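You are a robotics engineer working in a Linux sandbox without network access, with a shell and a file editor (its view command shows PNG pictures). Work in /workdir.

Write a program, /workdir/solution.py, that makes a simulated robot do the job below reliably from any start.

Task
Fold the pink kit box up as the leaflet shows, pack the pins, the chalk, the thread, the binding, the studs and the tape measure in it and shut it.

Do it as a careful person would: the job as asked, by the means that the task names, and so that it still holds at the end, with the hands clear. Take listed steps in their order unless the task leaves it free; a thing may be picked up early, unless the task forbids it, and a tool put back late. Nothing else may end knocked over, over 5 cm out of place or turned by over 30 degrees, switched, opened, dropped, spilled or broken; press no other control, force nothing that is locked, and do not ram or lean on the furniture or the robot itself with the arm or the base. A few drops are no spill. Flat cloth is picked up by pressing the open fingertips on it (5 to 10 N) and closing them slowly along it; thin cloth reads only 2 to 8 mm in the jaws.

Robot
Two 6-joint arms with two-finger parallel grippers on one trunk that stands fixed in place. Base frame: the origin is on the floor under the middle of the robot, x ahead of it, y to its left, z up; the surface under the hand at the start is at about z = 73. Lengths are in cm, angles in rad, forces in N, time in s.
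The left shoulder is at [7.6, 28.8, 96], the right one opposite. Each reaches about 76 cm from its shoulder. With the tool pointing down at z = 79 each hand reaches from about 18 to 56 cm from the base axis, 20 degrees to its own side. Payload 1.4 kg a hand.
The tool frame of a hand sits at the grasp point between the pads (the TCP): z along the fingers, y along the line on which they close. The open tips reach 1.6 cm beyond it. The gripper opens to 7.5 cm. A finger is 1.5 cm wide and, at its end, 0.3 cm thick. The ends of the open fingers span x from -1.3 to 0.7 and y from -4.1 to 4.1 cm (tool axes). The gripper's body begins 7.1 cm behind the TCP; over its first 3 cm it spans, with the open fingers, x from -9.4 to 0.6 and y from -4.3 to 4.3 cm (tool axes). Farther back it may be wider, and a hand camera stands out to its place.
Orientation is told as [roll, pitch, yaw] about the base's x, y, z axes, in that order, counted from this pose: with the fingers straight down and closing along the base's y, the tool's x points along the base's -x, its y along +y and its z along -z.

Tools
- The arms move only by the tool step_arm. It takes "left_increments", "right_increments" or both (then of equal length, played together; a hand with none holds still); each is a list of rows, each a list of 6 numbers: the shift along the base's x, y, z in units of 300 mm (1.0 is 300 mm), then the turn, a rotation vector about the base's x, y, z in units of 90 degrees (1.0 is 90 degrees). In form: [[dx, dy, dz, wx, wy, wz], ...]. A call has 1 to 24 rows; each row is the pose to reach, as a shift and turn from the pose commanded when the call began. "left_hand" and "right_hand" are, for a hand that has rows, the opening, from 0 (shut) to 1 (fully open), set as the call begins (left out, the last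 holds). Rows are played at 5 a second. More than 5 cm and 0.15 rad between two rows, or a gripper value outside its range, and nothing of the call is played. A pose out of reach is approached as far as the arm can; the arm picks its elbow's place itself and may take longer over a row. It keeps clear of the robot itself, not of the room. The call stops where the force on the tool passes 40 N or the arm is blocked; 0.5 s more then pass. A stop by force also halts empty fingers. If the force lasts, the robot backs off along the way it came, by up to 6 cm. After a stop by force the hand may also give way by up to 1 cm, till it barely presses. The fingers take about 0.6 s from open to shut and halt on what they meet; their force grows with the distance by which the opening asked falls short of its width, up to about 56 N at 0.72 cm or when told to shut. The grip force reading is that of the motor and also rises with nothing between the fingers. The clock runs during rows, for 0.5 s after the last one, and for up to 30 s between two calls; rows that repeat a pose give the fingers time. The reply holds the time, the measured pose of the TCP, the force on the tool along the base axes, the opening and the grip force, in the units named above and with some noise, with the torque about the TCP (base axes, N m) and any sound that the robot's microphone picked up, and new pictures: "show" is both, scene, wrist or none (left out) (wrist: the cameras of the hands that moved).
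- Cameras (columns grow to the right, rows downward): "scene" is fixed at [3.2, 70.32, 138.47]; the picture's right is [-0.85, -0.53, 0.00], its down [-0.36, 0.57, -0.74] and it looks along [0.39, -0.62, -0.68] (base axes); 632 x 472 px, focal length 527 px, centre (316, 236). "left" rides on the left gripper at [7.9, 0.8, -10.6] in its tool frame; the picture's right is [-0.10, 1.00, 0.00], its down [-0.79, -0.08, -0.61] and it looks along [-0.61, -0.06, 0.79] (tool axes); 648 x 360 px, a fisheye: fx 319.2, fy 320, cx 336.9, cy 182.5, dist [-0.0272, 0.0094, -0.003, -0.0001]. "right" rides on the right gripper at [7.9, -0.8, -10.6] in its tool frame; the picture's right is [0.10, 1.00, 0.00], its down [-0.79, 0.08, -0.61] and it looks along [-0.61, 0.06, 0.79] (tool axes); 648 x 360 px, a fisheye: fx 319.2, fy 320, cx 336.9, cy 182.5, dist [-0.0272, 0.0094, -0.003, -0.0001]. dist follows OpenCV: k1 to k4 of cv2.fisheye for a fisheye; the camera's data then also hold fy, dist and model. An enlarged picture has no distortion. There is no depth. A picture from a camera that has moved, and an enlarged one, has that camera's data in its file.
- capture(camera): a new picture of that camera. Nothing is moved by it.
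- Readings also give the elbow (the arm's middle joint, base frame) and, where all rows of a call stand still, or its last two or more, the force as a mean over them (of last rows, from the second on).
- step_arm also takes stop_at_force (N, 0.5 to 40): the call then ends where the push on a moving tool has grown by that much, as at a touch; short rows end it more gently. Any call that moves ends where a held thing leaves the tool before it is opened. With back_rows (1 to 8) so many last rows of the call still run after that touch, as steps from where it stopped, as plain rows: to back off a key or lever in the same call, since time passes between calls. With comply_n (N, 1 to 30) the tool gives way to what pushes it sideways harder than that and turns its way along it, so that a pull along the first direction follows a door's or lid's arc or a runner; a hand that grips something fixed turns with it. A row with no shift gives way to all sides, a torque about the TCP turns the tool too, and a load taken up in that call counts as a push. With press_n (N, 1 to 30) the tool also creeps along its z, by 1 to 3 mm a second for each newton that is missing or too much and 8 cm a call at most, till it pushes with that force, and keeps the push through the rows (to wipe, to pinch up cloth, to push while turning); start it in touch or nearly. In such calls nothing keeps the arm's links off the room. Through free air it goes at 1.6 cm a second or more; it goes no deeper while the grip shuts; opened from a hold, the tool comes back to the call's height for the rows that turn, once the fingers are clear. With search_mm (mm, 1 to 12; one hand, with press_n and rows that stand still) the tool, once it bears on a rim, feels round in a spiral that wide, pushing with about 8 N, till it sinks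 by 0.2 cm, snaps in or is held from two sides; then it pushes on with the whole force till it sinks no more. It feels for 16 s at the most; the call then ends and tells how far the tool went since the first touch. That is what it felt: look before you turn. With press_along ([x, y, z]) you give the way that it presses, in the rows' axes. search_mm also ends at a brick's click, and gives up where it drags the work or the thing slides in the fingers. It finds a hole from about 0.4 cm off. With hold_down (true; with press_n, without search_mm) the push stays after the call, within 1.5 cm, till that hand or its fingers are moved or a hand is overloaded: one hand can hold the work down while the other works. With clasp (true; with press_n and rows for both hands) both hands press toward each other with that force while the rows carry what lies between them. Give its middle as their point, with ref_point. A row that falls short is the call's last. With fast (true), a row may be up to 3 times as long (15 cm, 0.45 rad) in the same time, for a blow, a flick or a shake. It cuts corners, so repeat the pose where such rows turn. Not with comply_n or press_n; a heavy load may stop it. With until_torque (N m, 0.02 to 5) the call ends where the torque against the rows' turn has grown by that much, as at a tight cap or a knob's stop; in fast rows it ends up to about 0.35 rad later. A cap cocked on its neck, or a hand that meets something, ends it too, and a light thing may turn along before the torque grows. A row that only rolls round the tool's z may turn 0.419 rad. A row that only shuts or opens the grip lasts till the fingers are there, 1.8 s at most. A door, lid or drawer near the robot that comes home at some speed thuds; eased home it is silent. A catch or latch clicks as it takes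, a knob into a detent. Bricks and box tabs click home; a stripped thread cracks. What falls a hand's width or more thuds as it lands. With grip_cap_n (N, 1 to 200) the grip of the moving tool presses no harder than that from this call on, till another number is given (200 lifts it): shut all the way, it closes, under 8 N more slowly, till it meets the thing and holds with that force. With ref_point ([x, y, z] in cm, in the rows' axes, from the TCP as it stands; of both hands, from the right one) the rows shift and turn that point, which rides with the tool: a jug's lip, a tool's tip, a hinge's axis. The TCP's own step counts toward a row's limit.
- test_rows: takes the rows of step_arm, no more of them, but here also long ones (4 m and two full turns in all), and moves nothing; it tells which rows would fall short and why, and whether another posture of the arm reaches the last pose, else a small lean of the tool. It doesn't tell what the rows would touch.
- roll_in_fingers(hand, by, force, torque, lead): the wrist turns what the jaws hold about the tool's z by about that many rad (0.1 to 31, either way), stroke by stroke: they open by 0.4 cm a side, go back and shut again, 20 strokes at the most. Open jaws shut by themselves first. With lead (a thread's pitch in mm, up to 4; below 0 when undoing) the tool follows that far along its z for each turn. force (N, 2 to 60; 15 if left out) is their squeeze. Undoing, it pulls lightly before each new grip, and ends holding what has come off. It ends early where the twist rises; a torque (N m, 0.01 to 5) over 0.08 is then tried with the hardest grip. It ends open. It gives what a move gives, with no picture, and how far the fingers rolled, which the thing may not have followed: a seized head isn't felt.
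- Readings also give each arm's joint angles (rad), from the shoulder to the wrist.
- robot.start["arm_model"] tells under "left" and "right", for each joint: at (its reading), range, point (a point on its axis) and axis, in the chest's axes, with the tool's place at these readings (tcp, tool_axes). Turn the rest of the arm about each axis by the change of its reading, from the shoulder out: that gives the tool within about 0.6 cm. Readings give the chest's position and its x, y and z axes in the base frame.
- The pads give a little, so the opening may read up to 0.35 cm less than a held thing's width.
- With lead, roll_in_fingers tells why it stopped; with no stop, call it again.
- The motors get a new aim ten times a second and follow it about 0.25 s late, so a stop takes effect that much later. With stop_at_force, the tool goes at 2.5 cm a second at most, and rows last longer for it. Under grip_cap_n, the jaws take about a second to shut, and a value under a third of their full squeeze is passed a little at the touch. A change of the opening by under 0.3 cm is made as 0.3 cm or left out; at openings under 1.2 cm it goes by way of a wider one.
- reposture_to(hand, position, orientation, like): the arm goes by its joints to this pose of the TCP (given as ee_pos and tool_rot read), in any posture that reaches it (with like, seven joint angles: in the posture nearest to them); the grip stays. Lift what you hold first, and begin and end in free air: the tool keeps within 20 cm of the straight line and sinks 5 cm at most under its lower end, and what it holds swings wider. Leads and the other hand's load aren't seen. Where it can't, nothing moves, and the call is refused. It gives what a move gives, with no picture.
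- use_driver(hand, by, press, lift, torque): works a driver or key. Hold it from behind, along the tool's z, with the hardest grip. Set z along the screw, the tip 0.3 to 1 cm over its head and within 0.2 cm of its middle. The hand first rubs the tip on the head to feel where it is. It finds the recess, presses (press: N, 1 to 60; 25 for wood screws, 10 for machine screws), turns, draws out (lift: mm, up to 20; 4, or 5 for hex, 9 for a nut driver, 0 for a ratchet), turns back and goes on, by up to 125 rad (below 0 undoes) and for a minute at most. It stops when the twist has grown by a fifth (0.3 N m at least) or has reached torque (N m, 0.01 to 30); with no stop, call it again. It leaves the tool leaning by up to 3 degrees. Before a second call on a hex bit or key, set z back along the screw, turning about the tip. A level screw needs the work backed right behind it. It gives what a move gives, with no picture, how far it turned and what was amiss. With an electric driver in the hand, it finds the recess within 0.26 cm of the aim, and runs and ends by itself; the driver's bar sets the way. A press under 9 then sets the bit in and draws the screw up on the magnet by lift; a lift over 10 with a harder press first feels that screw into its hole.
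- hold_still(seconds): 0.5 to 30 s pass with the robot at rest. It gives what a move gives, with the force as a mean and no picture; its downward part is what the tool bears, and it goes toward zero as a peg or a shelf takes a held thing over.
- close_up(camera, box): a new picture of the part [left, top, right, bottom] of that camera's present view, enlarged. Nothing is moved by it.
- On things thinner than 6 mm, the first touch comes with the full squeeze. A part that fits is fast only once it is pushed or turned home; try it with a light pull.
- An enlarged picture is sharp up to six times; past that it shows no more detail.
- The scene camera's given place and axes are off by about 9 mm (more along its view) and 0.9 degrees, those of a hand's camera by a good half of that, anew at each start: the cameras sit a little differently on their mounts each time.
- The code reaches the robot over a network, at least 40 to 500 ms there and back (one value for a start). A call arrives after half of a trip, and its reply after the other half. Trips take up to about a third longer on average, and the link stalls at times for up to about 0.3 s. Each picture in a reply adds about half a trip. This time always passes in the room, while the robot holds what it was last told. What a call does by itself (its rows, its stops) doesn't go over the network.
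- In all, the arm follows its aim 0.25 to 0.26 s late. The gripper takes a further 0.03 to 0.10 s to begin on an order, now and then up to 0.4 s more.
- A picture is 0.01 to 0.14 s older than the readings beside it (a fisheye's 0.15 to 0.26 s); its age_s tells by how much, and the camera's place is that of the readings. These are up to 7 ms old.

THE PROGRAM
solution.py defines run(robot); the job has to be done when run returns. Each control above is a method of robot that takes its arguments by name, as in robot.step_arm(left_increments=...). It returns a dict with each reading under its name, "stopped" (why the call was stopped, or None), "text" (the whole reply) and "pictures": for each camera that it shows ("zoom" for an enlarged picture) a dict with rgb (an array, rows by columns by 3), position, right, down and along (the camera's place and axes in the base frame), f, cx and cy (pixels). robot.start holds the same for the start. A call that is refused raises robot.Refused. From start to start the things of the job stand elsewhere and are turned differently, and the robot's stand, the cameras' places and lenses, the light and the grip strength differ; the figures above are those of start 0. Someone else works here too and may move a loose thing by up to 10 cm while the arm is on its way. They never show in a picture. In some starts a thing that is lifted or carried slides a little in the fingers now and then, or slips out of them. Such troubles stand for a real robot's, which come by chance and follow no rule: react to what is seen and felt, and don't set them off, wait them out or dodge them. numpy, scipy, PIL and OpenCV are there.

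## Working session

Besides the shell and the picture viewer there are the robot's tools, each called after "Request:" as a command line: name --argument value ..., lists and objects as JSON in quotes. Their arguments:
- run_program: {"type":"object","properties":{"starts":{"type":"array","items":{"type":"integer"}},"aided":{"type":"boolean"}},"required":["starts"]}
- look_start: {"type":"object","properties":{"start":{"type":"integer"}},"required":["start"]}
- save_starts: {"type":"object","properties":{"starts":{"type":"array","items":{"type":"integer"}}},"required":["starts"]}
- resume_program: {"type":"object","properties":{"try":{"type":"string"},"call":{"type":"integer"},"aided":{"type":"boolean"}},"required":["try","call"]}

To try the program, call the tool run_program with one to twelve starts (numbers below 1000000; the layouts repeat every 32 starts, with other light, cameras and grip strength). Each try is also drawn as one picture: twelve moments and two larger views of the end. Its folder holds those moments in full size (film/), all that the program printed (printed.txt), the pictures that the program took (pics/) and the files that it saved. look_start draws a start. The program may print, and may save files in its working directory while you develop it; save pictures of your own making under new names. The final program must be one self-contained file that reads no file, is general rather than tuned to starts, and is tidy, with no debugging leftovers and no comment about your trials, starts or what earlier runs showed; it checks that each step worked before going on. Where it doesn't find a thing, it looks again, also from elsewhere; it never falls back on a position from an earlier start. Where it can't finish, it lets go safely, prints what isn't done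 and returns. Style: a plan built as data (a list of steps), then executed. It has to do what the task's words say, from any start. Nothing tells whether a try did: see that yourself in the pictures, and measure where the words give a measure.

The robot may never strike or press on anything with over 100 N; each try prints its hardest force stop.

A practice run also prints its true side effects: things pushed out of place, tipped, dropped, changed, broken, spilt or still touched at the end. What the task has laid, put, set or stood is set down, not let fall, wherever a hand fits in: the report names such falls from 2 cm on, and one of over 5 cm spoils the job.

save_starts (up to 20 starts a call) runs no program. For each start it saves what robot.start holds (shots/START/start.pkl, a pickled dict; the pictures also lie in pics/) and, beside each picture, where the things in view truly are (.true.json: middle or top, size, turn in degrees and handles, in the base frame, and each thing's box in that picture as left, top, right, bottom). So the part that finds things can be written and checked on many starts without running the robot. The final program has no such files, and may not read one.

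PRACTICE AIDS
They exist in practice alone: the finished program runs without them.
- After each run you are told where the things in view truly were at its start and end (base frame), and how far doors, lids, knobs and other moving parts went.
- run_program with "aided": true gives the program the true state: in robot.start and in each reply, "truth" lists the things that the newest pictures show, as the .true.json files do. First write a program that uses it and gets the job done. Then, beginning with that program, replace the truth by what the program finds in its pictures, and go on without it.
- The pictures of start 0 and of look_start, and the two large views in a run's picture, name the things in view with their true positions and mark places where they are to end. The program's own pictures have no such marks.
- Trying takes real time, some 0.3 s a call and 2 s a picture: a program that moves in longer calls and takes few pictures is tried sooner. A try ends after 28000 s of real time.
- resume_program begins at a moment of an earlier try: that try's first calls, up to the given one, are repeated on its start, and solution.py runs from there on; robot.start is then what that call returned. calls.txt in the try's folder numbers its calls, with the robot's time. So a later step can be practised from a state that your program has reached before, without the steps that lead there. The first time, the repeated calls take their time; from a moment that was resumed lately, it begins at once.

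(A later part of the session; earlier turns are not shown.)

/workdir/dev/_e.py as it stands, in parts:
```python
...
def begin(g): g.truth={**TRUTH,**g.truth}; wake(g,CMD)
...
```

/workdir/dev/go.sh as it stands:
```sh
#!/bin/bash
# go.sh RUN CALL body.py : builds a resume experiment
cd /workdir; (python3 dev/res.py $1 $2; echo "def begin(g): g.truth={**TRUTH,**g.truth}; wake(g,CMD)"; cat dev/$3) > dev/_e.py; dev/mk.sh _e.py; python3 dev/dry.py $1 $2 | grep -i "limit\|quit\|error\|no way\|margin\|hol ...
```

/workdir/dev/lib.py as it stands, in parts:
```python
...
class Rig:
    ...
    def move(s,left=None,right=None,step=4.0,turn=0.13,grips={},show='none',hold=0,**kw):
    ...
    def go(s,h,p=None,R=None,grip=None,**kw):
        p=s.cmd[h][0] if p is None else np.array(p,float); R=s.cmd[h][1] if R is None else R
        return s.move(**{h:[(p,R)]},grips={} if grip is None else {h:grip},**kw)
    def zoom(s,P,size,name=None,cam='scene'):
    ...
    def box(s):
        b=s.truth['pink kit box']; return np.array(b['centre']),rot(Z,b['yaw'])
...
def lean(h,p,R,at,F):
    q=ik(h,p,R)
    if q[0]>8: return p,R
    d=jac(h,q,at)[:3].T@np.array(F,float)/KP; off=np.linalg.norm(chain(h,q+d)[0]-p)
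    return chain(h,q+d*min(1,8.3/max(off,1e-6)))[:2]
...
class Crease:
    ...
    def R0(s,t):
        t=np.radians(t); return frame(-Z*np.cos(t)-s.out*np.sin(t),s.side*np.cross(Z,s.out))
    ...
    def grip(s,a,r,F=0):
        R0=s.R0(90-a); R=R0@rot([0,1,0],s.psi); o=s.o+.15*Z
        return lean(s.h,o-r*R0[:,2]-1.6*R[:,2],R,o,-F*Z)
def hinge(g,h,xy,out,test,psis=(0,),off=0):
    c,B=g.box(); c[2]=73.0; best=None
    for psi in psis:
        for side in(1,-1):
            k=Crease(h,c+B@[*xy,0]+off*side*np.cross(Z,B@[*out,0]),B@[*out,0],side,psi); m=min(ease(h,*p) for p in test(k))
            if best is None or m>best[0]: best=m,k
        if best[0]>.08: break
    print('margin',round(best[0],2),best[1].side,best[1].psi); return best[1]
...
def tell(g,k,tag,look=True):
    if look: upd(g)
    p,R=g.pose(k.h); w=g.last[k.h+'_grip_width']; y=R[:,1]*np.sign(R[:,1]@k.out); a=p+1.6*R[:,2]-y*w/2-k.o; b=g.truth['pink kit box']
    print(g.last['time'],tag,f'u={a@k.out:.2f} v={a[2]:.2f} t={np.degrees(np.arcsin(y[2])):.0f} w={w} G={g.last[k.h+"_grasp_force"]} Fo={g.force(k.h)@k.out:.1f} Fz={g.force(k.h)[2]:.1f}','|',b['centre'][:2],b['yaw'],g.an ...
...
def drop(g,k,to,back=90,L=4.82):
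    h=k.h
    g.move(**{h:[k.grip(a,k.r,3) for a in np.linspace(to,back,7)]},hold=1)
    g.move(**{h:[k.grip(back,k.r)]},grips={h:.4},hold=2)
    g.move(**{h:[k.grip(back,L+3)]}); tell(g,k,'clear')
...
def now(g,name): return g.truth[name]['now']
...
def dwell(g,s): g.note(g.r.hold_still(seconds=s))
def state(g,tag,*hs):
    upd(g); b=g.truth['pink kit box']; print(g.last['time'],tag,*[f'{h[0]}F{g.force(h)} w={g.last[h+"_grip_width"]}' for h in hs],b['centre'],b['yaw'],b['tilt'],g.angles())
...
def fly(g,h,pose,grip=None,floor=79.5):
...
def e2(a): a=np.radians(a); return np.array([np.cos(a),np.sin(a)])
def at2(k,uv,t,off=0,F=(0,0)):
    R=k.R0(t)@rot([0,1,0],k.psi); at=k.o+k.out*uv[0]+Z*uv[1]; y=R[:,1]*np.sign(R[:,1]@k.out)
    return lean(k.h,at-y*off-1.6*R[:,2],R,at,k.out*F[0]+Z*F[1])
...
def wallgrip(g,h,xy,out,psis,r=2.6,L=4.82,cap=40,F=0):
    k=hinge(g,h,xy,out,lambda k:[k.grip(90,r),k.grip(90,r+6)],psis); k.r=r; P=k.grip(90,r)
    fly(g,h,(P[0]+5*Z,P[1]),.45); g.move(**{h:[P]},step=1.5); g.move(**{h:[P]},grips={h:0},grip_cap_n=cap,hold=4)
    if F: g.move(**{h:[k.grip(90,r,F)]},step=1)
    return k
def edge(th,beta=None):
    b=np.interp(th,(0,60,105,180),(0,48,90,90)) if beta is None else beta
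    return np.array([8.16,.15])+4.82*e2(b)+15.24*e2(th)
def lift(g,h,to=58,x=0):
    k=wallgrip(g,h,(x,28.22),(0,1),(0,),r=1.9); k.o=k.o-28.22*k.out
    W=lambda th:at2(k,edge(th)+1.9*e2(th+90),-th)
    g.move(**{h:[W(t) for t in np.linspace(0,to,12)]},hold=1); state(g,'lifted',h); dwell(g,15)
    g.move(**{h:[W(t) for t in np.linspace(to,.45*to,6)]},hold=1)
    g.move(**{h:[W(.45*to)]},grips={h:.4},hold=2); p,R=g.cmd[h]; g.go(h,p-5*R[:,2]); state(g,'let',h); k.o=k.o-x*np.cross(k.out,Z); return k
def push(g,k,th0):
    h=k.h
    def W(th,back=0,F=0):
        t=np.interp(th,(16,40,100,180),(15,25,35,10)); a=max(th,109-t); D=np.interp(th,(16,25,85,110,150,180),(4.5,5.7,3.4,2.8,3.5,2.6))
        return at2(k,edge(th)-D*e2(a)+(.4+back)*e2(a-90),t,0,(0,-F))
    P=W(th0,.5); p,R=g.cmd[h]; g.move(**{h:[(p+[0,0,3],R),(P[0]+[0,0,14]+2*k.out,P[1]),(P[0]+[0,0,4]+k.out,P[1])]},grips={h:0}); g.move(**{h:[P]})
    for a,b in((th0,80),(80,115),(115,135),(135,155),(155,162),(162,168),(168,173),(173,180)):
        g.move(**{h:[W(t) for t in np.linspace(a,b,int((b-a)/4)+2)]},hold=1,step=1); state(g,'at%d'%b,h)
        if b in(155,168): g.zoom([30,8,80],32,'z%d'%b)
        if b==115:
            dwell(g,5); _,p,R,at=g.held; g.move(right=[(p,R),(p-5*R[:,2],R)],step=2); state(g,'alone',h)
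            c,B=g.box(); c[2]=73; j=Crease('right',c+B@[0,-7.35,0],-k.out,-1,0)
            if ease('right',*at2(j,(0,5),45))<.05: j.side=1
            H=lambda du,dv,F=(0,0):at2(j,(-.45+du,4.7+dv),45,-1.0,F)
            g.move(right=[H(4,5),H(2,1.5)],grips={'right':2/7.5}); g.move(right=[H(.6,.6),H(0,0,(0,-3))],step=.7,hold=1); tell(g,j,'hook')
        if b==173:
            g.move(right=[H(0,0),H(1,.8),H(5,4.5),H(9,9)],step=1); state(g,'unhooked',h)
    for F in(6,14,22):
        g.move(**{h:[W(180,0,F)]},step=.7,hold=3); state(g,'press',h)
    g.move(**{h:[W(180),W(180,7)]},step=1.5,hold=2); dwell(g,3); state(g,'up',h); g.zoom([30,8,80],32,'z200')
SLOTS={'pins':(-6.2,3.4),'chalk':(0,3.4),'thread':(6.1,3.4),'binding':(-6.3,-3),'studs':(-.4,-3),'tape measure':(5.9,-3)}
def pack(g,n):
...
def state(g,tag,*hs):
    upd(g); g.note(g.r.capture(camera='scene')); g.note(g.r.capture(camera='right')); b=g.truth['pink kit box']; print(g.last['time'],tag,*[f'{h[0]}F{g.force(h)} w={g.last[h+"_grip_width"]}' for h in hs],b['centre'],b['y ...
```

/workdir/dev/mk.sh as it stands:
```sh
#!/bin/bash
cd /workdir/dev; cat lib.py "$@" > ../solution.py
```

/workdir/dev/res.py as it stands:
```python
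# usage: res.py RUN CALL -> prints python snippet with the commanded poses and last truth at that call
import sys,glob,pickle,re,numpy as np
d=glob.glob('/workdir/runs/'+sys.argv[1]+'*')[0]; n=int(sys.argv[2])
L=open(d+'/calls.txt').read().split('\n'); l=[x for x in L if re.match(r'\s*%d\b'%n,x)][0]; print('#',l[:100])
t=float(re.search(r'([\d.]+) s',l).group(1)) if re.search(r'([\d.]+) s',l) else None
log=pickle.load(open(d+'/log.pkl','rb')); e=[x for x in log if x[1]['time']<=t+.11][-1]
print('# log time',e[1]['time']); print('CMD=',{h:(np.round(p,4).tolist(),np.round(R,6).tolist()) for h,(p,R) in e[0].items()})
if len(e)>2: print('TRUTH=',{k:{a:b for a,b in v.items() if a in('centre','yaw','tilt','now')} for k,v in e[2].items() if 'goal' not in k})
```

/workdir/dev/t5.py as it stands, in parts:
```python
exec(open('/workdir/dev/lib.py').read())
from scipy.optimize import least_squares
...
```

```bash
cd /workdir
python3 - <<'E'
s=open('/workdir/dev/lib.py').read()
s=s.replace("D=np.interp(th,(16,25,85,110,150,180),(4.5,5.7,3.4,2.8,3.5,2.6))","D=np.interp(th,(16,25,85,95,112,150,165,180),(4.5,5.7,3.4,3.4,7,7,7.6,7.6))")
s=s.replace("H=lambda du,dv,F=(0,0):at2(j,(-.45+du,4.7+dv),45,-1.0,F)","H=lambda du,dv,F=(0,0):at2(j,(1.15+du,3.9+dv),50,0,F)")
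s=s.replace("g.move(right=[H(4,5),H(2,1.5)],grips={'right':2/7.5}); g.move(right=[H(.6,.6),H(0,0,(0,-3))],step=.7,hold=1)","g.move(right=[H(3,5),H(2,0)]); g.move(right=[H(.6,0),H(0,0)],step=.7,hold=1)")
s=s.replace("if b==173:\n            g.move(right=[H(0,0),H(1,.8),H(5,4.5),H(9,9)],step=1)","if b==155:\n            g.move(right=[H(2,0),H(5,4.5),H(9,9)],step=2)")
s=s.replace("SLOTS=",'''def iron(g,k,a0,to,wait,L,r=2.4):
    h=k.h
    def T(a,t,w,lift=0,F=0): return at2(k,np.array([0,.15])+r*e2(a)+(.15+lift)*e2(a-90),t,w/2,F*e2(a+90))
    t0=90-a0
    g.move(**{h:[T(a0,t0,1.2,0,4)]},grips={h:1.2/7.5},hold=2); tell(g,k,'loose')
    g.move(**{h:[T(a0,t0+18,2,0,4)]},grips={h:2/7.5},hold=1); tell(g,k,'roll')
    g.move(**{h:[T(a0,t0+32,3.2,0,4),T(a0,-5,3.2,0,4)]},grips={h:3.2/7.5},hold=1); tell(g,k,'rolled')
    g.move(**{h:[T(a,-5,3.2,0,6) for a in np.linspace(a0,to,5)]+[T(to,-5,3.2,0,12)]},step=.5,hold=1); tell(g,k,'flat'); dwell(g,wait)
    g.move(**{h:[T(to,-5,3.2,0,4),T(150,-5,3.2,.3),T(130,-5,3.2,.6),T(110,-5,3.2,1)]},step=.7,grips={h:3.2/7.5}); p,R=g.cmd[h]; g.go(h,p+5*Z); tell(g,k,'off')
SLOTS=''')
open('/workdir/dev/lib.py','w').write(s)
E
cat > dev/e25.py <<'E'
def main(g):
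    begin(g); g.only=('lid','back wall')
    k=wallgrip(g,'left',(-2,28.22),(0,1),(0,),r=2.2); g.move(left=[k.grip(a,2.2,5) for a in np.linspace(90,140,8)],hold=1); tell(g,k,'over'); iron(g,k,140,172,12,3.92)
    c,B=g.box(); c[2]=73; at=c+B@[-.4,-2.8,2.1]; j=Crease('right',at,B@[0,-1,0],-1,0); R=j.R0(28); p=at-1.6*R[:,2]
    g.move(right=[(p+6*Z,R)],grips={'right':0}); g.move(right=[(p+1.2*Z,R)]); g.move(right=[(p+.2*Z,R),lean('right',p,R,at,[0,0,-10])],step=.6,hold=1); g.held='right',p,R,at
    k=lift(g,'left',56,0,now(g,'lid flap')); push(g,k,16)
E
python3 - <<'E'
s=open('/workdir/dev/lib.py').read()
a=s.index("def lift(g,h,to=58"); b=s.index("    g.move(**{h:[W(t) for t in np.linspace(0,to,12)]}")
s=s[:a]+'''def lift(g,h,to=58,x=0,f=90):
    k=hinge(g,h,(x,28.22),(0,1),lambda k:[k.grip(f,2),k.grip(f,8)]); k.o=k.o-28.22*k.out
    W=lambda th,r=1.9:at2(k,edge(th)+r*e2(th+f),90-f-th)
    fly(g,h,W(0,7),.45); g.move(**{h:[W(0)]},step=1.5); g.move(**{h:[W(0)]},grips={h:0},grip_cap_n=40,hold=4)
'''+s[b:]
open('/workdir/dev/lib.py','w').write(s)
E
sed -i "s/'left',56,0/'left',52,0/" dev/e25.py; dev/go.sh 049 497 e25.py
```

```text
margin 0.77 1 0
margin 0.75 1 0
cpu 0.2
```

Request:
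resume_program --try "049_start28" --call 497 --aided true

```text
start 28: the program ran to its end; ended at 1025 s after 24 calls; force stops 0; side effects: kit studs is still touched; picture: runs/054_start28/film.png
truly, at the start (base frame, cm): pink kit box middle [32.7, 8.0, 73.1], turned -87.0 degrees; pins middle [40.3, -15.1, 74.8], turned -32.0 degrees; pink kit box inside top [32.9, 8.1, 73.3], turned -87.0 degrees; chalk middle [42.8, -28.0, 74.7], turned -42.0 degrees; thread middle [29.7, -29.7, 74.8], turned -28.0 degrees; binding middle [37.5, -35.3, 74.8], turned -39.0 degrees; studs middle [48.1, -20.7, 74.8], turned -36.0 degrees; tape measure middle [35.2, -22.5, 74.8], turned -36.0 degrees; pink kit box front wall middle [22.2, 7.4, 73.1], turned to -0.0 degrees (shut 90.0, open 0.0); pink kit box right front ear middle [22.8, -5.6, 73.1], turned to -0.0 degrees (shut 90.0, open 0.0); small work board middle [38.9, -25.2, 73.4], turned -36.0 degrees; pink kit box right side middle [33.5, -5.0, 73.1], turned to 0.0 degrees (shut 90.0, open 0.0); pink kit box wall top middle [19.4, 7.3, 73.1], turned to -0.0 degrees (shut 90.0, open 0.0); pink kit box inner wall middle [16.7, 7.1, 73.1], turned to -0.0 degrees (shut 90.0, open 0.0); pink kit box back wall middle [43.3, 8.7, 73.1], turned to -0.0 degrees (shut 90.0, open 0.0); pink kit box right back ear middle [44.0, -4.4, 73.1], turned to 0.0 degrees (shut 90.0, open 0.0)
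truly, at the end (base frame, cm): pink kit box middle [29.8, 4.6, 73.1], turned -11.0 degrees; pins middle [24.5, 8.9, 74.2], turned 79.0 degrees; pink kit box inside top [29.8, 4.8, 73.3], turned -11.0 degrees; chalk middle [30.7, 7.7, 74.1], turned 79.0 degrees; thread middle [36.5, 6.7, 74.2], turned 79.0 degrees; binding middle [23.4, 3.2, 74.2], turned 79.0 degrees; studs middle [29.1, 1.7, 74.2], turned 78.0 degrees; tape measure middle [35.3, 0.6, 74.2], turned 79.0 degrees; pink kit box inner wall middle [28.4, -2.7, 75.8], turned to 103.0 degrees (shut 90.0, open 0.0); pink kit box wall top middle [28.3, -3.1, 78.0], turned to 75.9 degrees (shut 90.0, open 0.0); pink kit box front wall middle [28.2, -3.4, 75.6], turned to 89.6 degrees (shut 90.0, open 0.0); pink kit box lid flap middle [35.1, 32.6, 75.1], turned to 83.2 degrees (shut 90.0, open 0.0); pink kit box left front ear middle [20.7, -1.6, 75.5], turned to 89.6 degrees (shut 90.0, open 0.0); pink kit box right front ear middle [35.9, -4.5, 75.6], turned to 89.6 degrees (shut 90.0, open 0.0); pink kit box left side middle [19.3, 6.6, 75.6], turned to 90.0 degrees (shut 90.0, open 0.0); pink kit box right side middle [40.2, 2.6, 75.6], turned to 89.4 degrees (shut 90.0, open 0.0)
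truly, parts that move: pink kit box front wall turns from 90 (shut) to 0 (open) degrees: -0 at the start, -0 to 89.6 on the way, 89.6 at the end; pink kit box right front ear turns from 90 (shut) to 0 (open) degrees: -0 at the start, -0 to 89.6 on the way, 89.6 at the end; pink kit box right side turns from 90 (shut) to 0 (open) degrees: 0 at the start, 0 to 89.4 on the way, 89.4 at the end; pink kit box wall top turns from 90 (shut) to 0 (open) degrees: -0 at the start, -0 to 75.9 on the way, 75.9 at the end; pink kit box inner wall turns from 90 (shut) to 0 (open) degrees: -0 at the start, -0 to 103 on the way, 103 at the end; pink kit box back wall turns from 90 (shut) to 0 (open) degrees: -0 at the start, -0 to -0 on the way, -0 at the end; pink kit box right back ear turns from 90 (shut) to 0 (open) degrees: 0 at the start, 0 to 91.5 on the way, 91.4 at the end; pink kit box left front ear turns from 90 (shut) to 0 (open) degrees: 89.6 at the start, 89.6 to 89.6 on the way, 89.6 at the end
wake [array([0.16, 0.22, 0.14]), array([0.02, 0.25, 0.67])]
margin 0.77 1 0
993.8 over u=-2.22 v=1.93 t=49 w=0.22 G=50.4 Fo=-2.1 Fz=8.7 | [30.4, 8.0] -12.0 rlw=93 llw=93 lf=137
995.1 loose u=-2.83 v=0.93 t=49 w=1.25 G=1.9 Fo=2.9 Fz=4.7 | [30.4, 8.0] -12.0 rlw=93 llw=93 lf=140
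996.7 roll u=-3.53 v=0.77 t=32 w=2.09 G=1.5 Fo=0.8 Fz=3.4 | [30.4, 7.8] -12.0 rlw=93 llw=93 lf=132
998.4 rolled u=-6.15 v=0.95 t=3 w=3.19 G=0.2 Fo=-1.1 Fz=-1.1 | [29.8, 5.1] -11.0 rlw=93? llw=93 lf=95
1001.1 flat u=-6.63 v=0.12 t=2 w=3.18 G=0.1 Fo=2.5 Fz=10.5 | [29.8, 4.6] -11.0 rlw=93? llw=93 lf=90
1017.5 off u=-3.25 v=7.19 t=4 w=3.19 G=0.0 Fo=0.6 Fz=-0.7 | [29.8, 4.6] -11.0 rlw=93? llw=93? lf=83
["right hand out of reach, approached as far as the arm can: row 11 (row 11: the arm would meet the robot's body; short by 0.8 cm and 0.017 rad)"]
QUIT
```

```bash
cd /workdir
cat > dev/e25.py <<'E'
def main(g):
    begin(g); g.only=('lid','back wall')
    k=wallgrip(g,'left',(-5,28.22),(0,1),(0,),r=2.3); g.move(left=[k.grip(a,2.3,5) for a in np.linspace(90,161,10)],hold=1); tell(g,k,'over'); dwell(g,30); dwell(g,15); drop(g,k,161,96,3.92)
    c,B=g.box(); c[2]=73; at=c+B@[-.4,-2.8,2.1]; j=Crease('right',at,B@[0,-1,0],-1,0); R=j.R0(28); p=at-1.6*R[:,2]
    g.move(right=[(p+6*Z,R)],grips={'right':0}); g.move(right=[(p+1.2*Z,R)]); g.move(right=[(p+.2*Z,R),lean('right',p,R,at,[0,0,-10])],step=.6,hold=1); g.held='right',p,R,at
    k=lift(g,'left',52,0,now(g,'lid flap')); push(g,k,16)
E
dev/go.sh 049 497 e25.py
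```

```text
margin 0.61 1 0
margin 0.75 1 0
cpu 0.2
```

Request:
resume_program --try "049_start28" --call 497 --aided true

```text
start 28: the program ran to its end; ended at 995 s after 8 calls; force stops 0; side effects: kit box flap is still touched; picture: runs/055_start28/film.png
truly, at the start (base frame, cm): pink kit box middle [32.7, 8.0, 73.1], turned -87.0 degrees; pins middle [40.3, -15.1, 74.8], turned -32.0 degrees; pink kit box inside top [32.9, 8.1, 73.3], turned -87.0 degrees; chalk middle [42.8, -28.0, 74.7], turned -42.0 degrees; thread middle [29.7, -29.7, 74.8], turned -28.0 degrees; binding middle [37.5, -35.3, 74.8], turned -39.0 degrees; studs middle [48.1, -20.7, 74.8], turned -36.0 degrees; tape measure middle [35.2, -22.5, 74.8], turned -36.0 degrees; pink kit box front wall middle [22.2, 7.4, 73.1], turned to -0.0 degrees (shut 90.0, open 0.0); pink kit box right front ear middle [22.8, -5.6, 73.1], turned to -0.0 degrees (shut 90.0, open 0.0); small work board middle [38.9, -25.2, 73.4], turned -36.0 degrees; pink kit box right side middle [33.5, -5.0, 73.1], turned to 0.0 degrees (shut 90.0, open 0.0); pink kit box wall top middle [19.4, 7.3, 73.1], turned to -0.0 degrees (shut 90.0, open 0.0); pink kit box inner wall middle [16.7, 7.1, 73.1], turned to -0.0 degrees (shut 90.0, open 0.0); pink kit box back wall middle [43.3, 8.7, 73.1], turned to -0.0 degrees (shut 90.0, open 0.0); pink kit box right back ear middle [44.0, -4.4, 73.1], turned to 0.0 degrees (shut 90.0, open 0.0)
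truly, at the end (base frame, cm): pink kit box middle [30.8, 8.3, 73.1], turned -12.0 degrees; pins middle [25.6, 12.6, 74.2], turned 78.0 degrees; pink kit box inside top [30.8, 8.4, 73.3], turned -12.0 degrees; chalk middle [31.7, 11.3, 74.1], turned 78.0 degrees; thread middle [37.5, 10.2, 74.2], turned 78.0 degrees; binding middle [24.5, 6.9, 74.2], turned 78.0 degrees; studs middle [30.1, 5.2, 74.2], turned 78.0 degrees; tape measure middle [36.3, 3.9, 74.2], turned 78.0 degrees; pink kit box lid flap middle [36.2, 34.3, 74.2], turned to 146.5 degrees (shut 90.0, open 0.0); pink kit box lid middle [35.0, 28.5, 73.1], turned to -0.0 degrees (shut 90.0, open 0.0); pink kit box left lid wing middle [25.2, 30.8, 75.0], turned to 93.4 degrees (shut 90.0, open 0.0); pink kit box wall top middle [29.2, 0.6, 78.0], turned to 75.9 degrees (shut 90.0, open 0.0); pink kit box inner wall middle [29.3, 1.0, 75.8], turned to 103.0 degrees (shut 90.0, open 0.0); pink kit box right side middle [41.3, 6.1, 75.6], turned to 89.4 degrees (shut 90.0, open 0.0); pink kit box front wall middle [29.1, 0.3, 75.6], turned to 89.6 degrees (shut 90.0, open 0.0); pink kit box right back ear middle [40.2, 14.3, 75.6], turned to 91.5 degrees (shut 90.0, open 0.0)
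truly, parts that move: pink kit box front wall turns from 90 (shut) to 0 (open) degrees: -0 at the start, -0 to 89.6 on the way, 89.6 at the end; pink kit box right front ear turns from 90 (shut) to 0 (open) degrees: -0 at the start, -0 to -0 on the way, -0 at the end; pink kit box right side turns from 90 (shut) to 0 (open) degrees: 0 at the start, 0 to 89.4 on the way, 89.4 at the end; pink kit box wall top turns from 90 (shut) to 0 (open) degrees: -0 at the start, -0 to 75.9 on the way, 75.9 at the end; pink kit box inner wall turns from 90 (shut) to 0 (open) degrees: -0 at the start, -0 to 103 on the way, 103 at the end; pink kit box back wall turns from 90 (shut) to 0 (open) degrees: -0 at the start, -0 to -0 on the way, -0 at the end; pink kit box right back ear turns from 90 (shut) to 0 (open) degrees: 0 at the start, 0 to 91.5 on the way, 91.5 at the end; pink kit box left front ear turns from 90 (shut) to 0 (open) degrees: 89.6 at the start, 89.6 to 89.6 on the way, 89.6 at the end
wake [array([0.16, 0.22, 0.14]), array([0.02, 0.25, 0.67])]
margin 0.61 1 0
['left hand out of reach, approached as far as the arm can: row 11 (row 11: the arm would meet the other arm; short by 0.5 cm and 0.087 rad)']
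QUIT
```

```bash
cd /workdir; sed -i "s/    k=wallgrip(g,'left',(-5,28.22)/    g.go('right',[25,-18,88],DOWN); k=wallgrip(g,'left',(-5,28.22)/; s/    g.move(right=\[(p+6\*Z,R)\],grips={'right':0})/    fly(g,'right',(p+6*Z,R),0)/" dev/e25.py; dev/go.sh 049 497 e25.py
```

```text
margin 0.61 1 0
margin 0.75 1 0
cpu 0.2
```

Request:
resume_program --try "049_start28" --call 497 --aided true

```text
start 28: the program ran to its end; ended at 1110 s after 49 calls; force stops 0; side effects: kit box lid is still touched; picture: runs/056_start28/film.png
truly, at the start (base frame, cm): pink kit box middle [32.7, 8.0, 73.1], turned -87.0 degrees; pins middle [40.3, -15.1, 74.8], turned -32.0 degrees; pink kit box inside top [32.9, 8.1, 73.3], turned -87.0 degrees; chalk middle [42.8, -28.0, 74.7], turned -42.0 degrees; thread middle [29.7, -29.7, 74.8], turned -28.0 degrees; binding middle [37.5, -35.3, 74.8], turned -39.0 degrees; studs middle [48.1, -20.7, 74.8], turned -36.0 degrees; tape measure middle [35.2, -22.5, 74.8], turned -36.0 degrees; pink kit box front wall middle [22.2, 7.4, 73.1], turned to -0.0 degrees (shut 90.0, open 0.0); pink kit box right front ear middle [22.8, -5.6, 73.1], turned to -0.0 degrees (shut 90.0, open 0.0); small work board middle [38.9, -25.2, 73.4], turned -36.0 degrees; pink kit box right side middle [33.5, -5.0, 73.1], turned to 0.0 degrees (shut 90.0, open 0.0); pink kit box wall top middle [19.4, 7.3, 73.1], turned to -0.0 degrees (shut 90.0, open 0.0); pink kit box inner wall middle [16.7, 7.1, 73.1], turned to -0.0 degrees (shut 90.0, open 0.0); pink kit box back wall middle [43.3, 8.7, 73.1], turned to -0.0 degrees (shut 90.0, open 0.0); pink kit box right back ear middle [44.0, -4.4, 73.1], turned to 0.0 degrees (shut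 90.0, open 0.0)
truly, at the end (base frame, cm): pink kit box middle [29.8, 6.7, 73.1], turned -13.0 degrees; pins middle [24.7, 11.1, 74.2], turned 77.0 degrees; pink kit box inside top [29.8, 6.8, 73.3], turned -13.0 degrees; chalk middle [30.8, 9.8, 74.1], turned 77.0 degrees; thread middle [36.6, 8.5, 74.2], turned 78.0 degrees; binding middle [23.5, 5.4, 74.2], turned 77.0 degrees; studs middle [29.2, 3.9, 74.2], turned 77.0 degrees; tape measure middle [35.3, 2.3, 74.2], turned 77.0 degrees; pink kit box lid middle [31.5, 14.1, 85.6], turned to 9.8 degrees (shut 90.0, open 0.0); pink kit box wall top middle [28.1, -1.0, 78.0], turned to 75.6 degrees (shut 90.0, open 0.0); pink kit box inner wall middle [28.1, -0.6, 75.8], turned to 103.3 degrees (shut 90.0, open 0.0); pink kit box front wall middle [28.0, -1.3, 75.6], turned to 89.6 degrees (shut 90.0, open 0.0); pink kit box lid flap middle [30.9, 11.4, 92.9], turned to 89.8 degrees (shut 90.0, open 0.0); pink kit box left front ear middle [20.5, 0.7, 75.6], turned to 89.6 degrees (shut 90.0, open 0.0); pink kit box right lid wing middle [40.9, 10.1, 85.7], turned to 92.9 degrees (shut 90.0, open 0.0); pink kit box left lid wing middle [21.2, 14.5, 85.7], turned to 93.3 degrees (shut 90.0, open 0.0)
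truly, parts that move: pink kit box front wall turns from 90 (shut) to 0 (open) degrees: -0 at the start, -0 to 89.6 on the way, 89.6 at the end; pink kit box right front ear turns from 90 (shut) to 0 (open) degrees: -0 at the start, -0 to -0 on the way, -0 at the end; pink kit box right side turns from 90 (shut) to 0 (open) degrees: 0 at the start, 0 to 91.6 on the way, 91.5 at the end; pink kit box wall top turns from 90 (shut) to 0 (open) degrees: -0 at the start, -0 to 75.9 on the way, 75.6 at the end; pink kit box inner wall turns from 90 (shut) to 0 (open) degrees: -0 at the start, -0 to 103.3 on the way, 103.3 at the end; pink kit box back wall turns from 90 (shut) to 0 (open) degrees: -0 at the start, -0 to 2.2 on the way, 0 at the end; pink kit box right back ear turns from 90 (shut) to 0 (open) degrees: 0 at the start, 0 to 91.5 on the way, 91.5 at the end; pink kit box left front ear turns from 90 (shut) to 0 (open) degrees: 89.6 at the start, 89.6 to 89.6 on the way, 89.6 at the end
wake [array([0.16, 0.22, 0.14]), array([0.02, 0.25, 0.67])]
margin 0.61 1 0
998.0 over u=-3.17 v=2.39 t=65 w=0.26 G=50.4 Fo=11.6 Fz=20.5 | [32.2, 7.4] -12.0 bw=2 rlw=93 l=3 llw=93 lf=148
1049.9 clear u=-1.98 v=6.61 t=6 w=3.02 G=0.1 Fo=-0.0 Fz=-0.6 | [30.3, 8.5] -13.0 rlw=93 llw=93 lf=90
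margin 0.75 1 0
1064.6 lifted lF[-1.7  3.6 -1.6] w=0.21 [30.3, 8.5, 73.1] -13.0 0 rlw=93 l=14 llw=93 lf=90
1085.3 let lF[ 0.   0.8 -2.5] w=3.01 [30.3, 8.6, 73.1] -13.0 0 rlw=93? l=-1 llw=93? lf=90
1097.3 at80 lF[ 2.   1.9 -0.6] w=0.0 [30.3, 8.6, 73.1] -13.0 0 rlw=93 l=11 llw=93? lf=90
1102.0 at115 lF[1.4 2.5 0.7] w=0.0 [30.2, 8.6, 73.1] -13.0 0 rlw=93 l=16 llw=93 lf=90
1109.8 alone lF[0.3 2.3 1.3] w=0.0 [29.8, 6.7, 73.1] -13.0 0 rlw=93 l=10 llw=93 lf=90
LIMIT right [27.46 -2.97 82.29] [ 0.61  0.28  2.71 -0.38  0.94  3.09] 0.5983356665371229
QUIT
```

```bash
cd /workdir; ls runs/056_start28/film runs/056_start28/pics | head -40
```

```text
runs/056_start28/film:
00_985s.png
01_985s.png
02_985s.png
03_1044s.png
04_1065s.png
05_1086s.png
06_1086s.png
07_1098s.png
08_1102s.png
09_1110s.png
10_1110s.png
11_1110s.png

runs/056_start28/pics:
559_zoom.json
559_zoom.png
560_left.json
560_left.png
561_right.json
561_right.png
562_scene.json
562_scene.png
569_left.json
569_left.png
576_left.json
576_left.png
584_left.json
584_left.png
585_scene.json
585_scene.png
586_right.json
586_right.png
591_left.json
591_left.png
592_scene.json
592_scene.png
593_right.json
593_right.png
598_left.json
```

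```bash
cd /workdir; python3 -c "
from PIL import Image
a=Image.open('runs/056_start28/film/03_1044s.png'); print(a.size); b=Image.open('runs/056_start28/pics/569_left.png')
W=Image.new('RGB',(1300,520)); w,h=a.size; W.paste(a.crop((w*.35,h*.4,w*.95,h)).resize((660,495)),(0,0)); W.paste(b,(655,0)); W.save('/tmp/a.png')"
```

```text
(640, 400)
```

View /tmp/a.png

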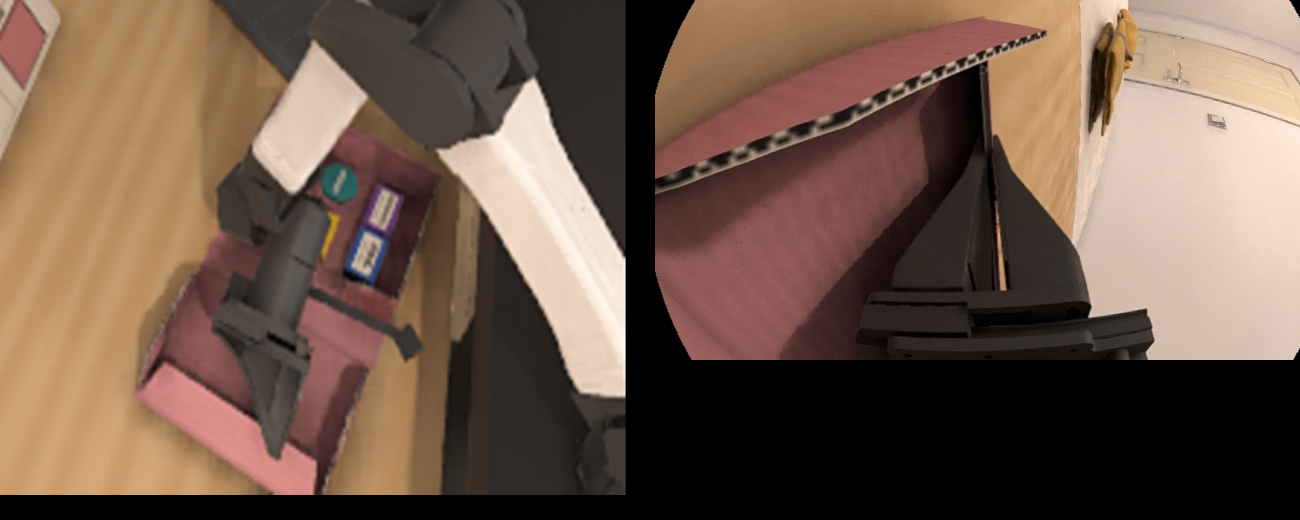

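```bash
cd /workdir
python3 - <<'E'
s=open('/workdir/dev/lib.py').read()
a=s.index("def push(g,k,th0):"); b=s.index("def iron(")
s=s[:a]+'''def push(g,k,th0):
    h=k.h
    def W(th,back=0,F=0,D=None):
        t=np.interp(th,(16,40,100,180),(15,25,35,10)); a=max(th,109-t); D=D or np.interp(th,(16,25,85,120),(4.5,5.7,3.4,4))
        return at2(k,edge(th)-D*e2(a)+(.4+back)*e2(a-90),t,0,(0,-F))
    def sweep(a,b,D0=None,D1=None):
        n=int(abs(b-a)/4)+2; g.move(**{h:[W(t,D=D0 and D0+(D1-D0)*i/(n-1)) for i,t in enumerate(np.linspace(a,b,n))]},hold=1,step=1); state(g,'at%d'%b,h)
    P=W(th0,.5); p,R=g.cmd[h]; g.move(**{h:[(p+[0,0,3],R),(P[0]+[0,0,14]+2*k.out,P[1]),(P[0]+[0,0,4]+k.out,P[1])]},grips={h:0}); g.move(**{h:[P]})
    sweep(th0,120); dwell(g,10); sweep(120,88,4,6)
    _,p,R,at=g.held; g.move(right=[(p,R),(p-5*R[:,2],R)],step=2); state(g,'alone',h)
    c,B=g.box(); c[2]=73; j=Crease('right',c+B@[4,-8.31,0],-k.out,-1,0)
    H=lambda u,v,t=50:at2(j,(u,v),t)
    g.move(right=[H(3,9),H(2,3.9)]); g.move(right=[H(.8,3.9),H(.2,3.9)],step=.7,hold=1); tell(g,j,'hook')
    sweep(88,135,6,7); sweep(135,158,7,7); g.zoom([30,8,80],32,'z1')
    g.move(right=[H(1,4.5),H(1,7),H(-1.45,7)],step=.7,hold=1); tell(g,j,'tuck'); state(g,'tucked',h); g.zoom([30,8,80],32,'z2')
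    sweep(158,168,7,7); g.zoom([30,8,80],32,'z3')
    g.move(right=[H(1,7.3),H(6,9),H(12,12)],step=2); sweep(168,180,7,6)
    for F in(6,14):
        g.move(**{h:[W(180,0,F,6)]},step=.7,hold=3); state(g,'press',h)
    dwell(g,10); g.move(**{h:[W(180,D=6),W(180,7,D=6)]},step=1.5,hold=2); state(g,'up',h); dwell(g,10); state(g,'later',h); g.zoom([30,8,80],32,'z4')
'''+s[b:]
open('/workdir/dev/lib.py','w').write(s)
E
cat > dev/e25.py <<'E'
def main(g):
    begin(g); g.only=('lid','back wall')
    c,B=g.box(); c[2]=73; at=c+B@[-.4,-2.8,2.1]; j=Crease('right',at,B@[0,-1,0],-1,0); R=j.R0(28); p=at-1.6*R[:,2]
    g.move(right=[(p+6*Z,R)],grips={'right':0}); g.move(right=[(p+1.2*Z,R)]); g.move(right=[(p+.2*Z,R),lean('right',p,R,at,[0,0,-10])],step=.6,hold=1); g.held='right',p,R,at
    k=lift(g,'left',56,0,90); push(g,k,16)
E
dev/go.sh 049 497 e25.py
```

```text
margin 0.75 1 0
cpu 0.2
```

Request:
resume_program --try "049_start28" --call 497 --aided true

```text
start 28: the program ran to its end; ended at 1106 s after 88 calls; force stops 0; side effects: kit box lid is still touched; picture: runs/057_start28/film.png
truly, at the start (base frame, cm): pink kit box middle [32.7, 8.0, 73.1], turned -87.0 degrees; pins middle [40.3, -15.1, 74.8], turned -32.0 degrees; pink kit box inside top [32.9, 8.1, 73.3], turned -87.0 degrees; chalk middle [42.8, -28.0, 74.7], turned -42.0 degrees; thread middle [29.7, -29.7, 74.8], turned -28.0 degrees; binding middle [37.5, -35.3, 74.8], turned -39.0 degrees; studs middle [48.1, -20.7, 74.8], turned -36.0 degrees; tape measure middle [35.2, -22.5, 74.8], turned -36.0 degrees; pink kit box front wall middle [22.2, 7.4, 73.1], turned to -0.0 degrees (shut 90.0, open 0.0); pink kit box right front ear middle [22.8, -5.6, 73.1], turned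 to -0.0 degrees (shut 90.0, open 0.0); small work board middle [38.9, -25.2, 73.4], turned -36.0 degrees; pink kit box right side middle [33.5, -5.0, 73.1], turned to 0.0 degrees (shut 90.0, open 0.0); pink kit box wall top middle [19.4, 7.3, 73.1], turned to -0.0 degrees (shut 90.0, open 0.0); pink kit box inner wall middle [16.7, 7.1, 73.1], turned to -0.0 degrees (shut 90.0, open 0.0); pink kit box back wall middle [43.3, 8.7, 73.1], turned to -0.0 degrees (shut 90.0, open 0.0); pink kit box right back ear middle [44.0, -4.4, 73.1], turned to 0.0 degrees (shut 90.0, open 0.0)
truly, at the end (base frame, cm): pink kit box middle [30.4, 7.9, 73.1], turned -12.0 degrees; pins middle [25.2, 12.2, 74.2], turned 78.0 degrees; chalk middle [31.4, 10.9, 74.1], turned 78.0 degrees; thread middle [37.2, 9.7, 74.2], turned 78.0 degrees; binding middle [24.1, 6.4, 74.2], turned 78.0 degrees; studs middle [29.7, 4.7, 74.2], turned 77.0 degrees; tape measure middle [35.8, 3.4, 74.2], turned 78.0 degrees; pink kit box lid middle [31.0, 10.7, 82.6], turned to 61.2 degrees (shut 90.0, open 0.0); pink kit box lid flap middle [29.3, 2.8, 86.8], turned to 49.3 degrees (shut 90.0, open 0.0); pink kit box right lid wing middle [40.6, 7.2, 81.3], turned to 92.9 degrees (shut 90.0, open 0.0); pink kit box left lid wing middle [20.8, 11.4, 81.3], turned to 93.3 degrees (shut 90.0, open 0.0); pink kit box wall top middle [28.8, 0.2, 78.0], turned to 75.8 degrees (shut 90.0, open 0.0); pink kit box inner wall middle [28.8, 0.6, 75.8], turned to 103.1 degrees (shut 90.0, open 0.0); pink kit box back wall middle [32.2, 16.2, 75.5], turned to 81.2 degrees (shut 90.0, open 0.0); pink kit box front wall middle [28.7, -0.1, 75.6], turned to 89.6 degrees (shut 90.0, open 0.0); pink kit box right side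 middle [40.9, 5.7, 75.6], turned to 89.3 degrees (shut 90.0, open 0.0)
truly, parts that move: pink kit box front wall turns from 90 (shut) to 0 (open) degrees: -0 at the start, -0 to 89.6 on the way, 89.6 at the end; pink kit box right front ear turns from 90 (shut) to 0 (open) degrees: -0 at the start, -0 to 89.6 on the way, 89.6 at the end; pink kit box right side turns from 90 (shut) to 0 (open) degrees: 0 at the start, 0 to 89.4 on the way, 89.3 at the end; pink kit box wall top turns from 90 (shut) to 0 (open) degrees: -0 at the start, -0 to 75.9 on the way, 75.8 at the end; pink kit box inner wall turns from 90 (shut) to 0 (open) degrees: -0 at the start, -0 to 103.1 on the way, 103.1 at the end; pink kit box back wall turns from 90 (shut) to 0 (open) degrees: -0 at the start, -0 to 90.6 on the way, 81.2 at the end; pink kit box right back ear turns from 90 (shut) to 0 (open) degrees: 0 at the start, 0 to 91.5 on the way, 91.4 at the end; pink kit box left front ear turns from 90 (shut) to 0 (open) degrees: 89.6 at the start, 89.6 to 89.6 on the way, 89.6 at the end
wake [array([0.16, 0.22, 0.14]), array([0.02, 0.25, 0.67])]
margin 0.75 1 0
1002.6 lifted lF[-1.   2.5 -1.1] w=0.22 [30.6, 8.2, 73.1] -12.0 0 rlw=93 l=13 llw=93 lf=91
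1023.1 let lF[-1.3  1.6 -2.6] w=3.02 [30.5, 8.3, 73.1] -12.0 0 rlw=93? llw=93? lf=90
1039.2 at120 lF[5.3 0.4 0.5] w=0.0 [30.5, 8.3, 73.1] -12.0 0 rlw=93 l=25 llw=93? lf=90
1053.0 at88 lF[-2.   0.5  0.2] w=0.0 [30.5, 8.3, 73.1] -12.0 0 rlw=93 l=16 llw=93 lf=90
1055.3 alone lF[-2.2  0.5  0. ] w=0.0 [30.5, 8.3, 73.1] -12.0 0 rlw=93 l=16 llw=93 lf=90
1058.7 hook u=0.35 v=3.98 t=-50 w=0.0 G=13.2 Fo=1.5 Fz=1.9 | [30.5, 8.3] -12.0 bw=73 rlw=93 l=16 llw=93 lf=90
1062.3 at135 lF[-1.2  2.6  2.1] w=0.0 [30.4, 8.0, 73.1] -12.0 0 bw=91 rlw=93 l=36 llw=93 lf=90
1064.9 at158 lF[-0.8  1.2  2.2] w=0.0 [30.4, 8.0, 73.1] -12.0 0 bw=90 rlw=93 l=59 llw=93 lf=90
1068.5 tuck u=-1.35 v=7.04 t=-50 w=0.0 G=13.0 Fo=1.6 Fz=0.8 | [30.4, 8.0] -12.0 bw=90 rlw=93 l=59 llw=93 lf=90
1068.5 tucked lF[-1.2  0.   1.8] w=0.0 [30.4, 8.0, 73.1] -12.0 0 bw=90 rlw=93 l=59 llw=93 lf=90
1071.1 at168 lF[-2.7  3.8  5.8] w=0.0 [30.4, 8.0, 73.1] -12.0 0 bw=90 rlw=93 l=66 llw=93 lf=87
1076.2 at180 lF[-2.   2.4  3.7] w=0.0 [30.4, 8.0, 73.1] -12.0 0 bw=91 rlw=93 l=82 llw=93 lf=61
1078.2 press lF[-1.37  1.76  7.7 ] w=0.0 [30.4, 8.0, 73.1] -12.0 0 bw=90 rlw=93 l=84 llw=93 lf=50
1080.4 press lF[-1.07  1.57 13.55] w=0.0 [30.4, 8.0, 73.1] -12.0 0 bw=90 rlw=93 l=86 llw=93 lf=32
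1094.0 up lF[ 0.06  0.13 -1.78] w=0.0 [30.4, 7.9, 73.1] -12.0 0 bw=81 rlw=93 l=61 llw=93 lf=49
1105.0 later lF[ 0.09  0.34 -0.83] w=0.0 [30.4, 7.9, 73.1] -12.0 0 bw=81 rlw=93 l=61 llw=93 lf=49
```

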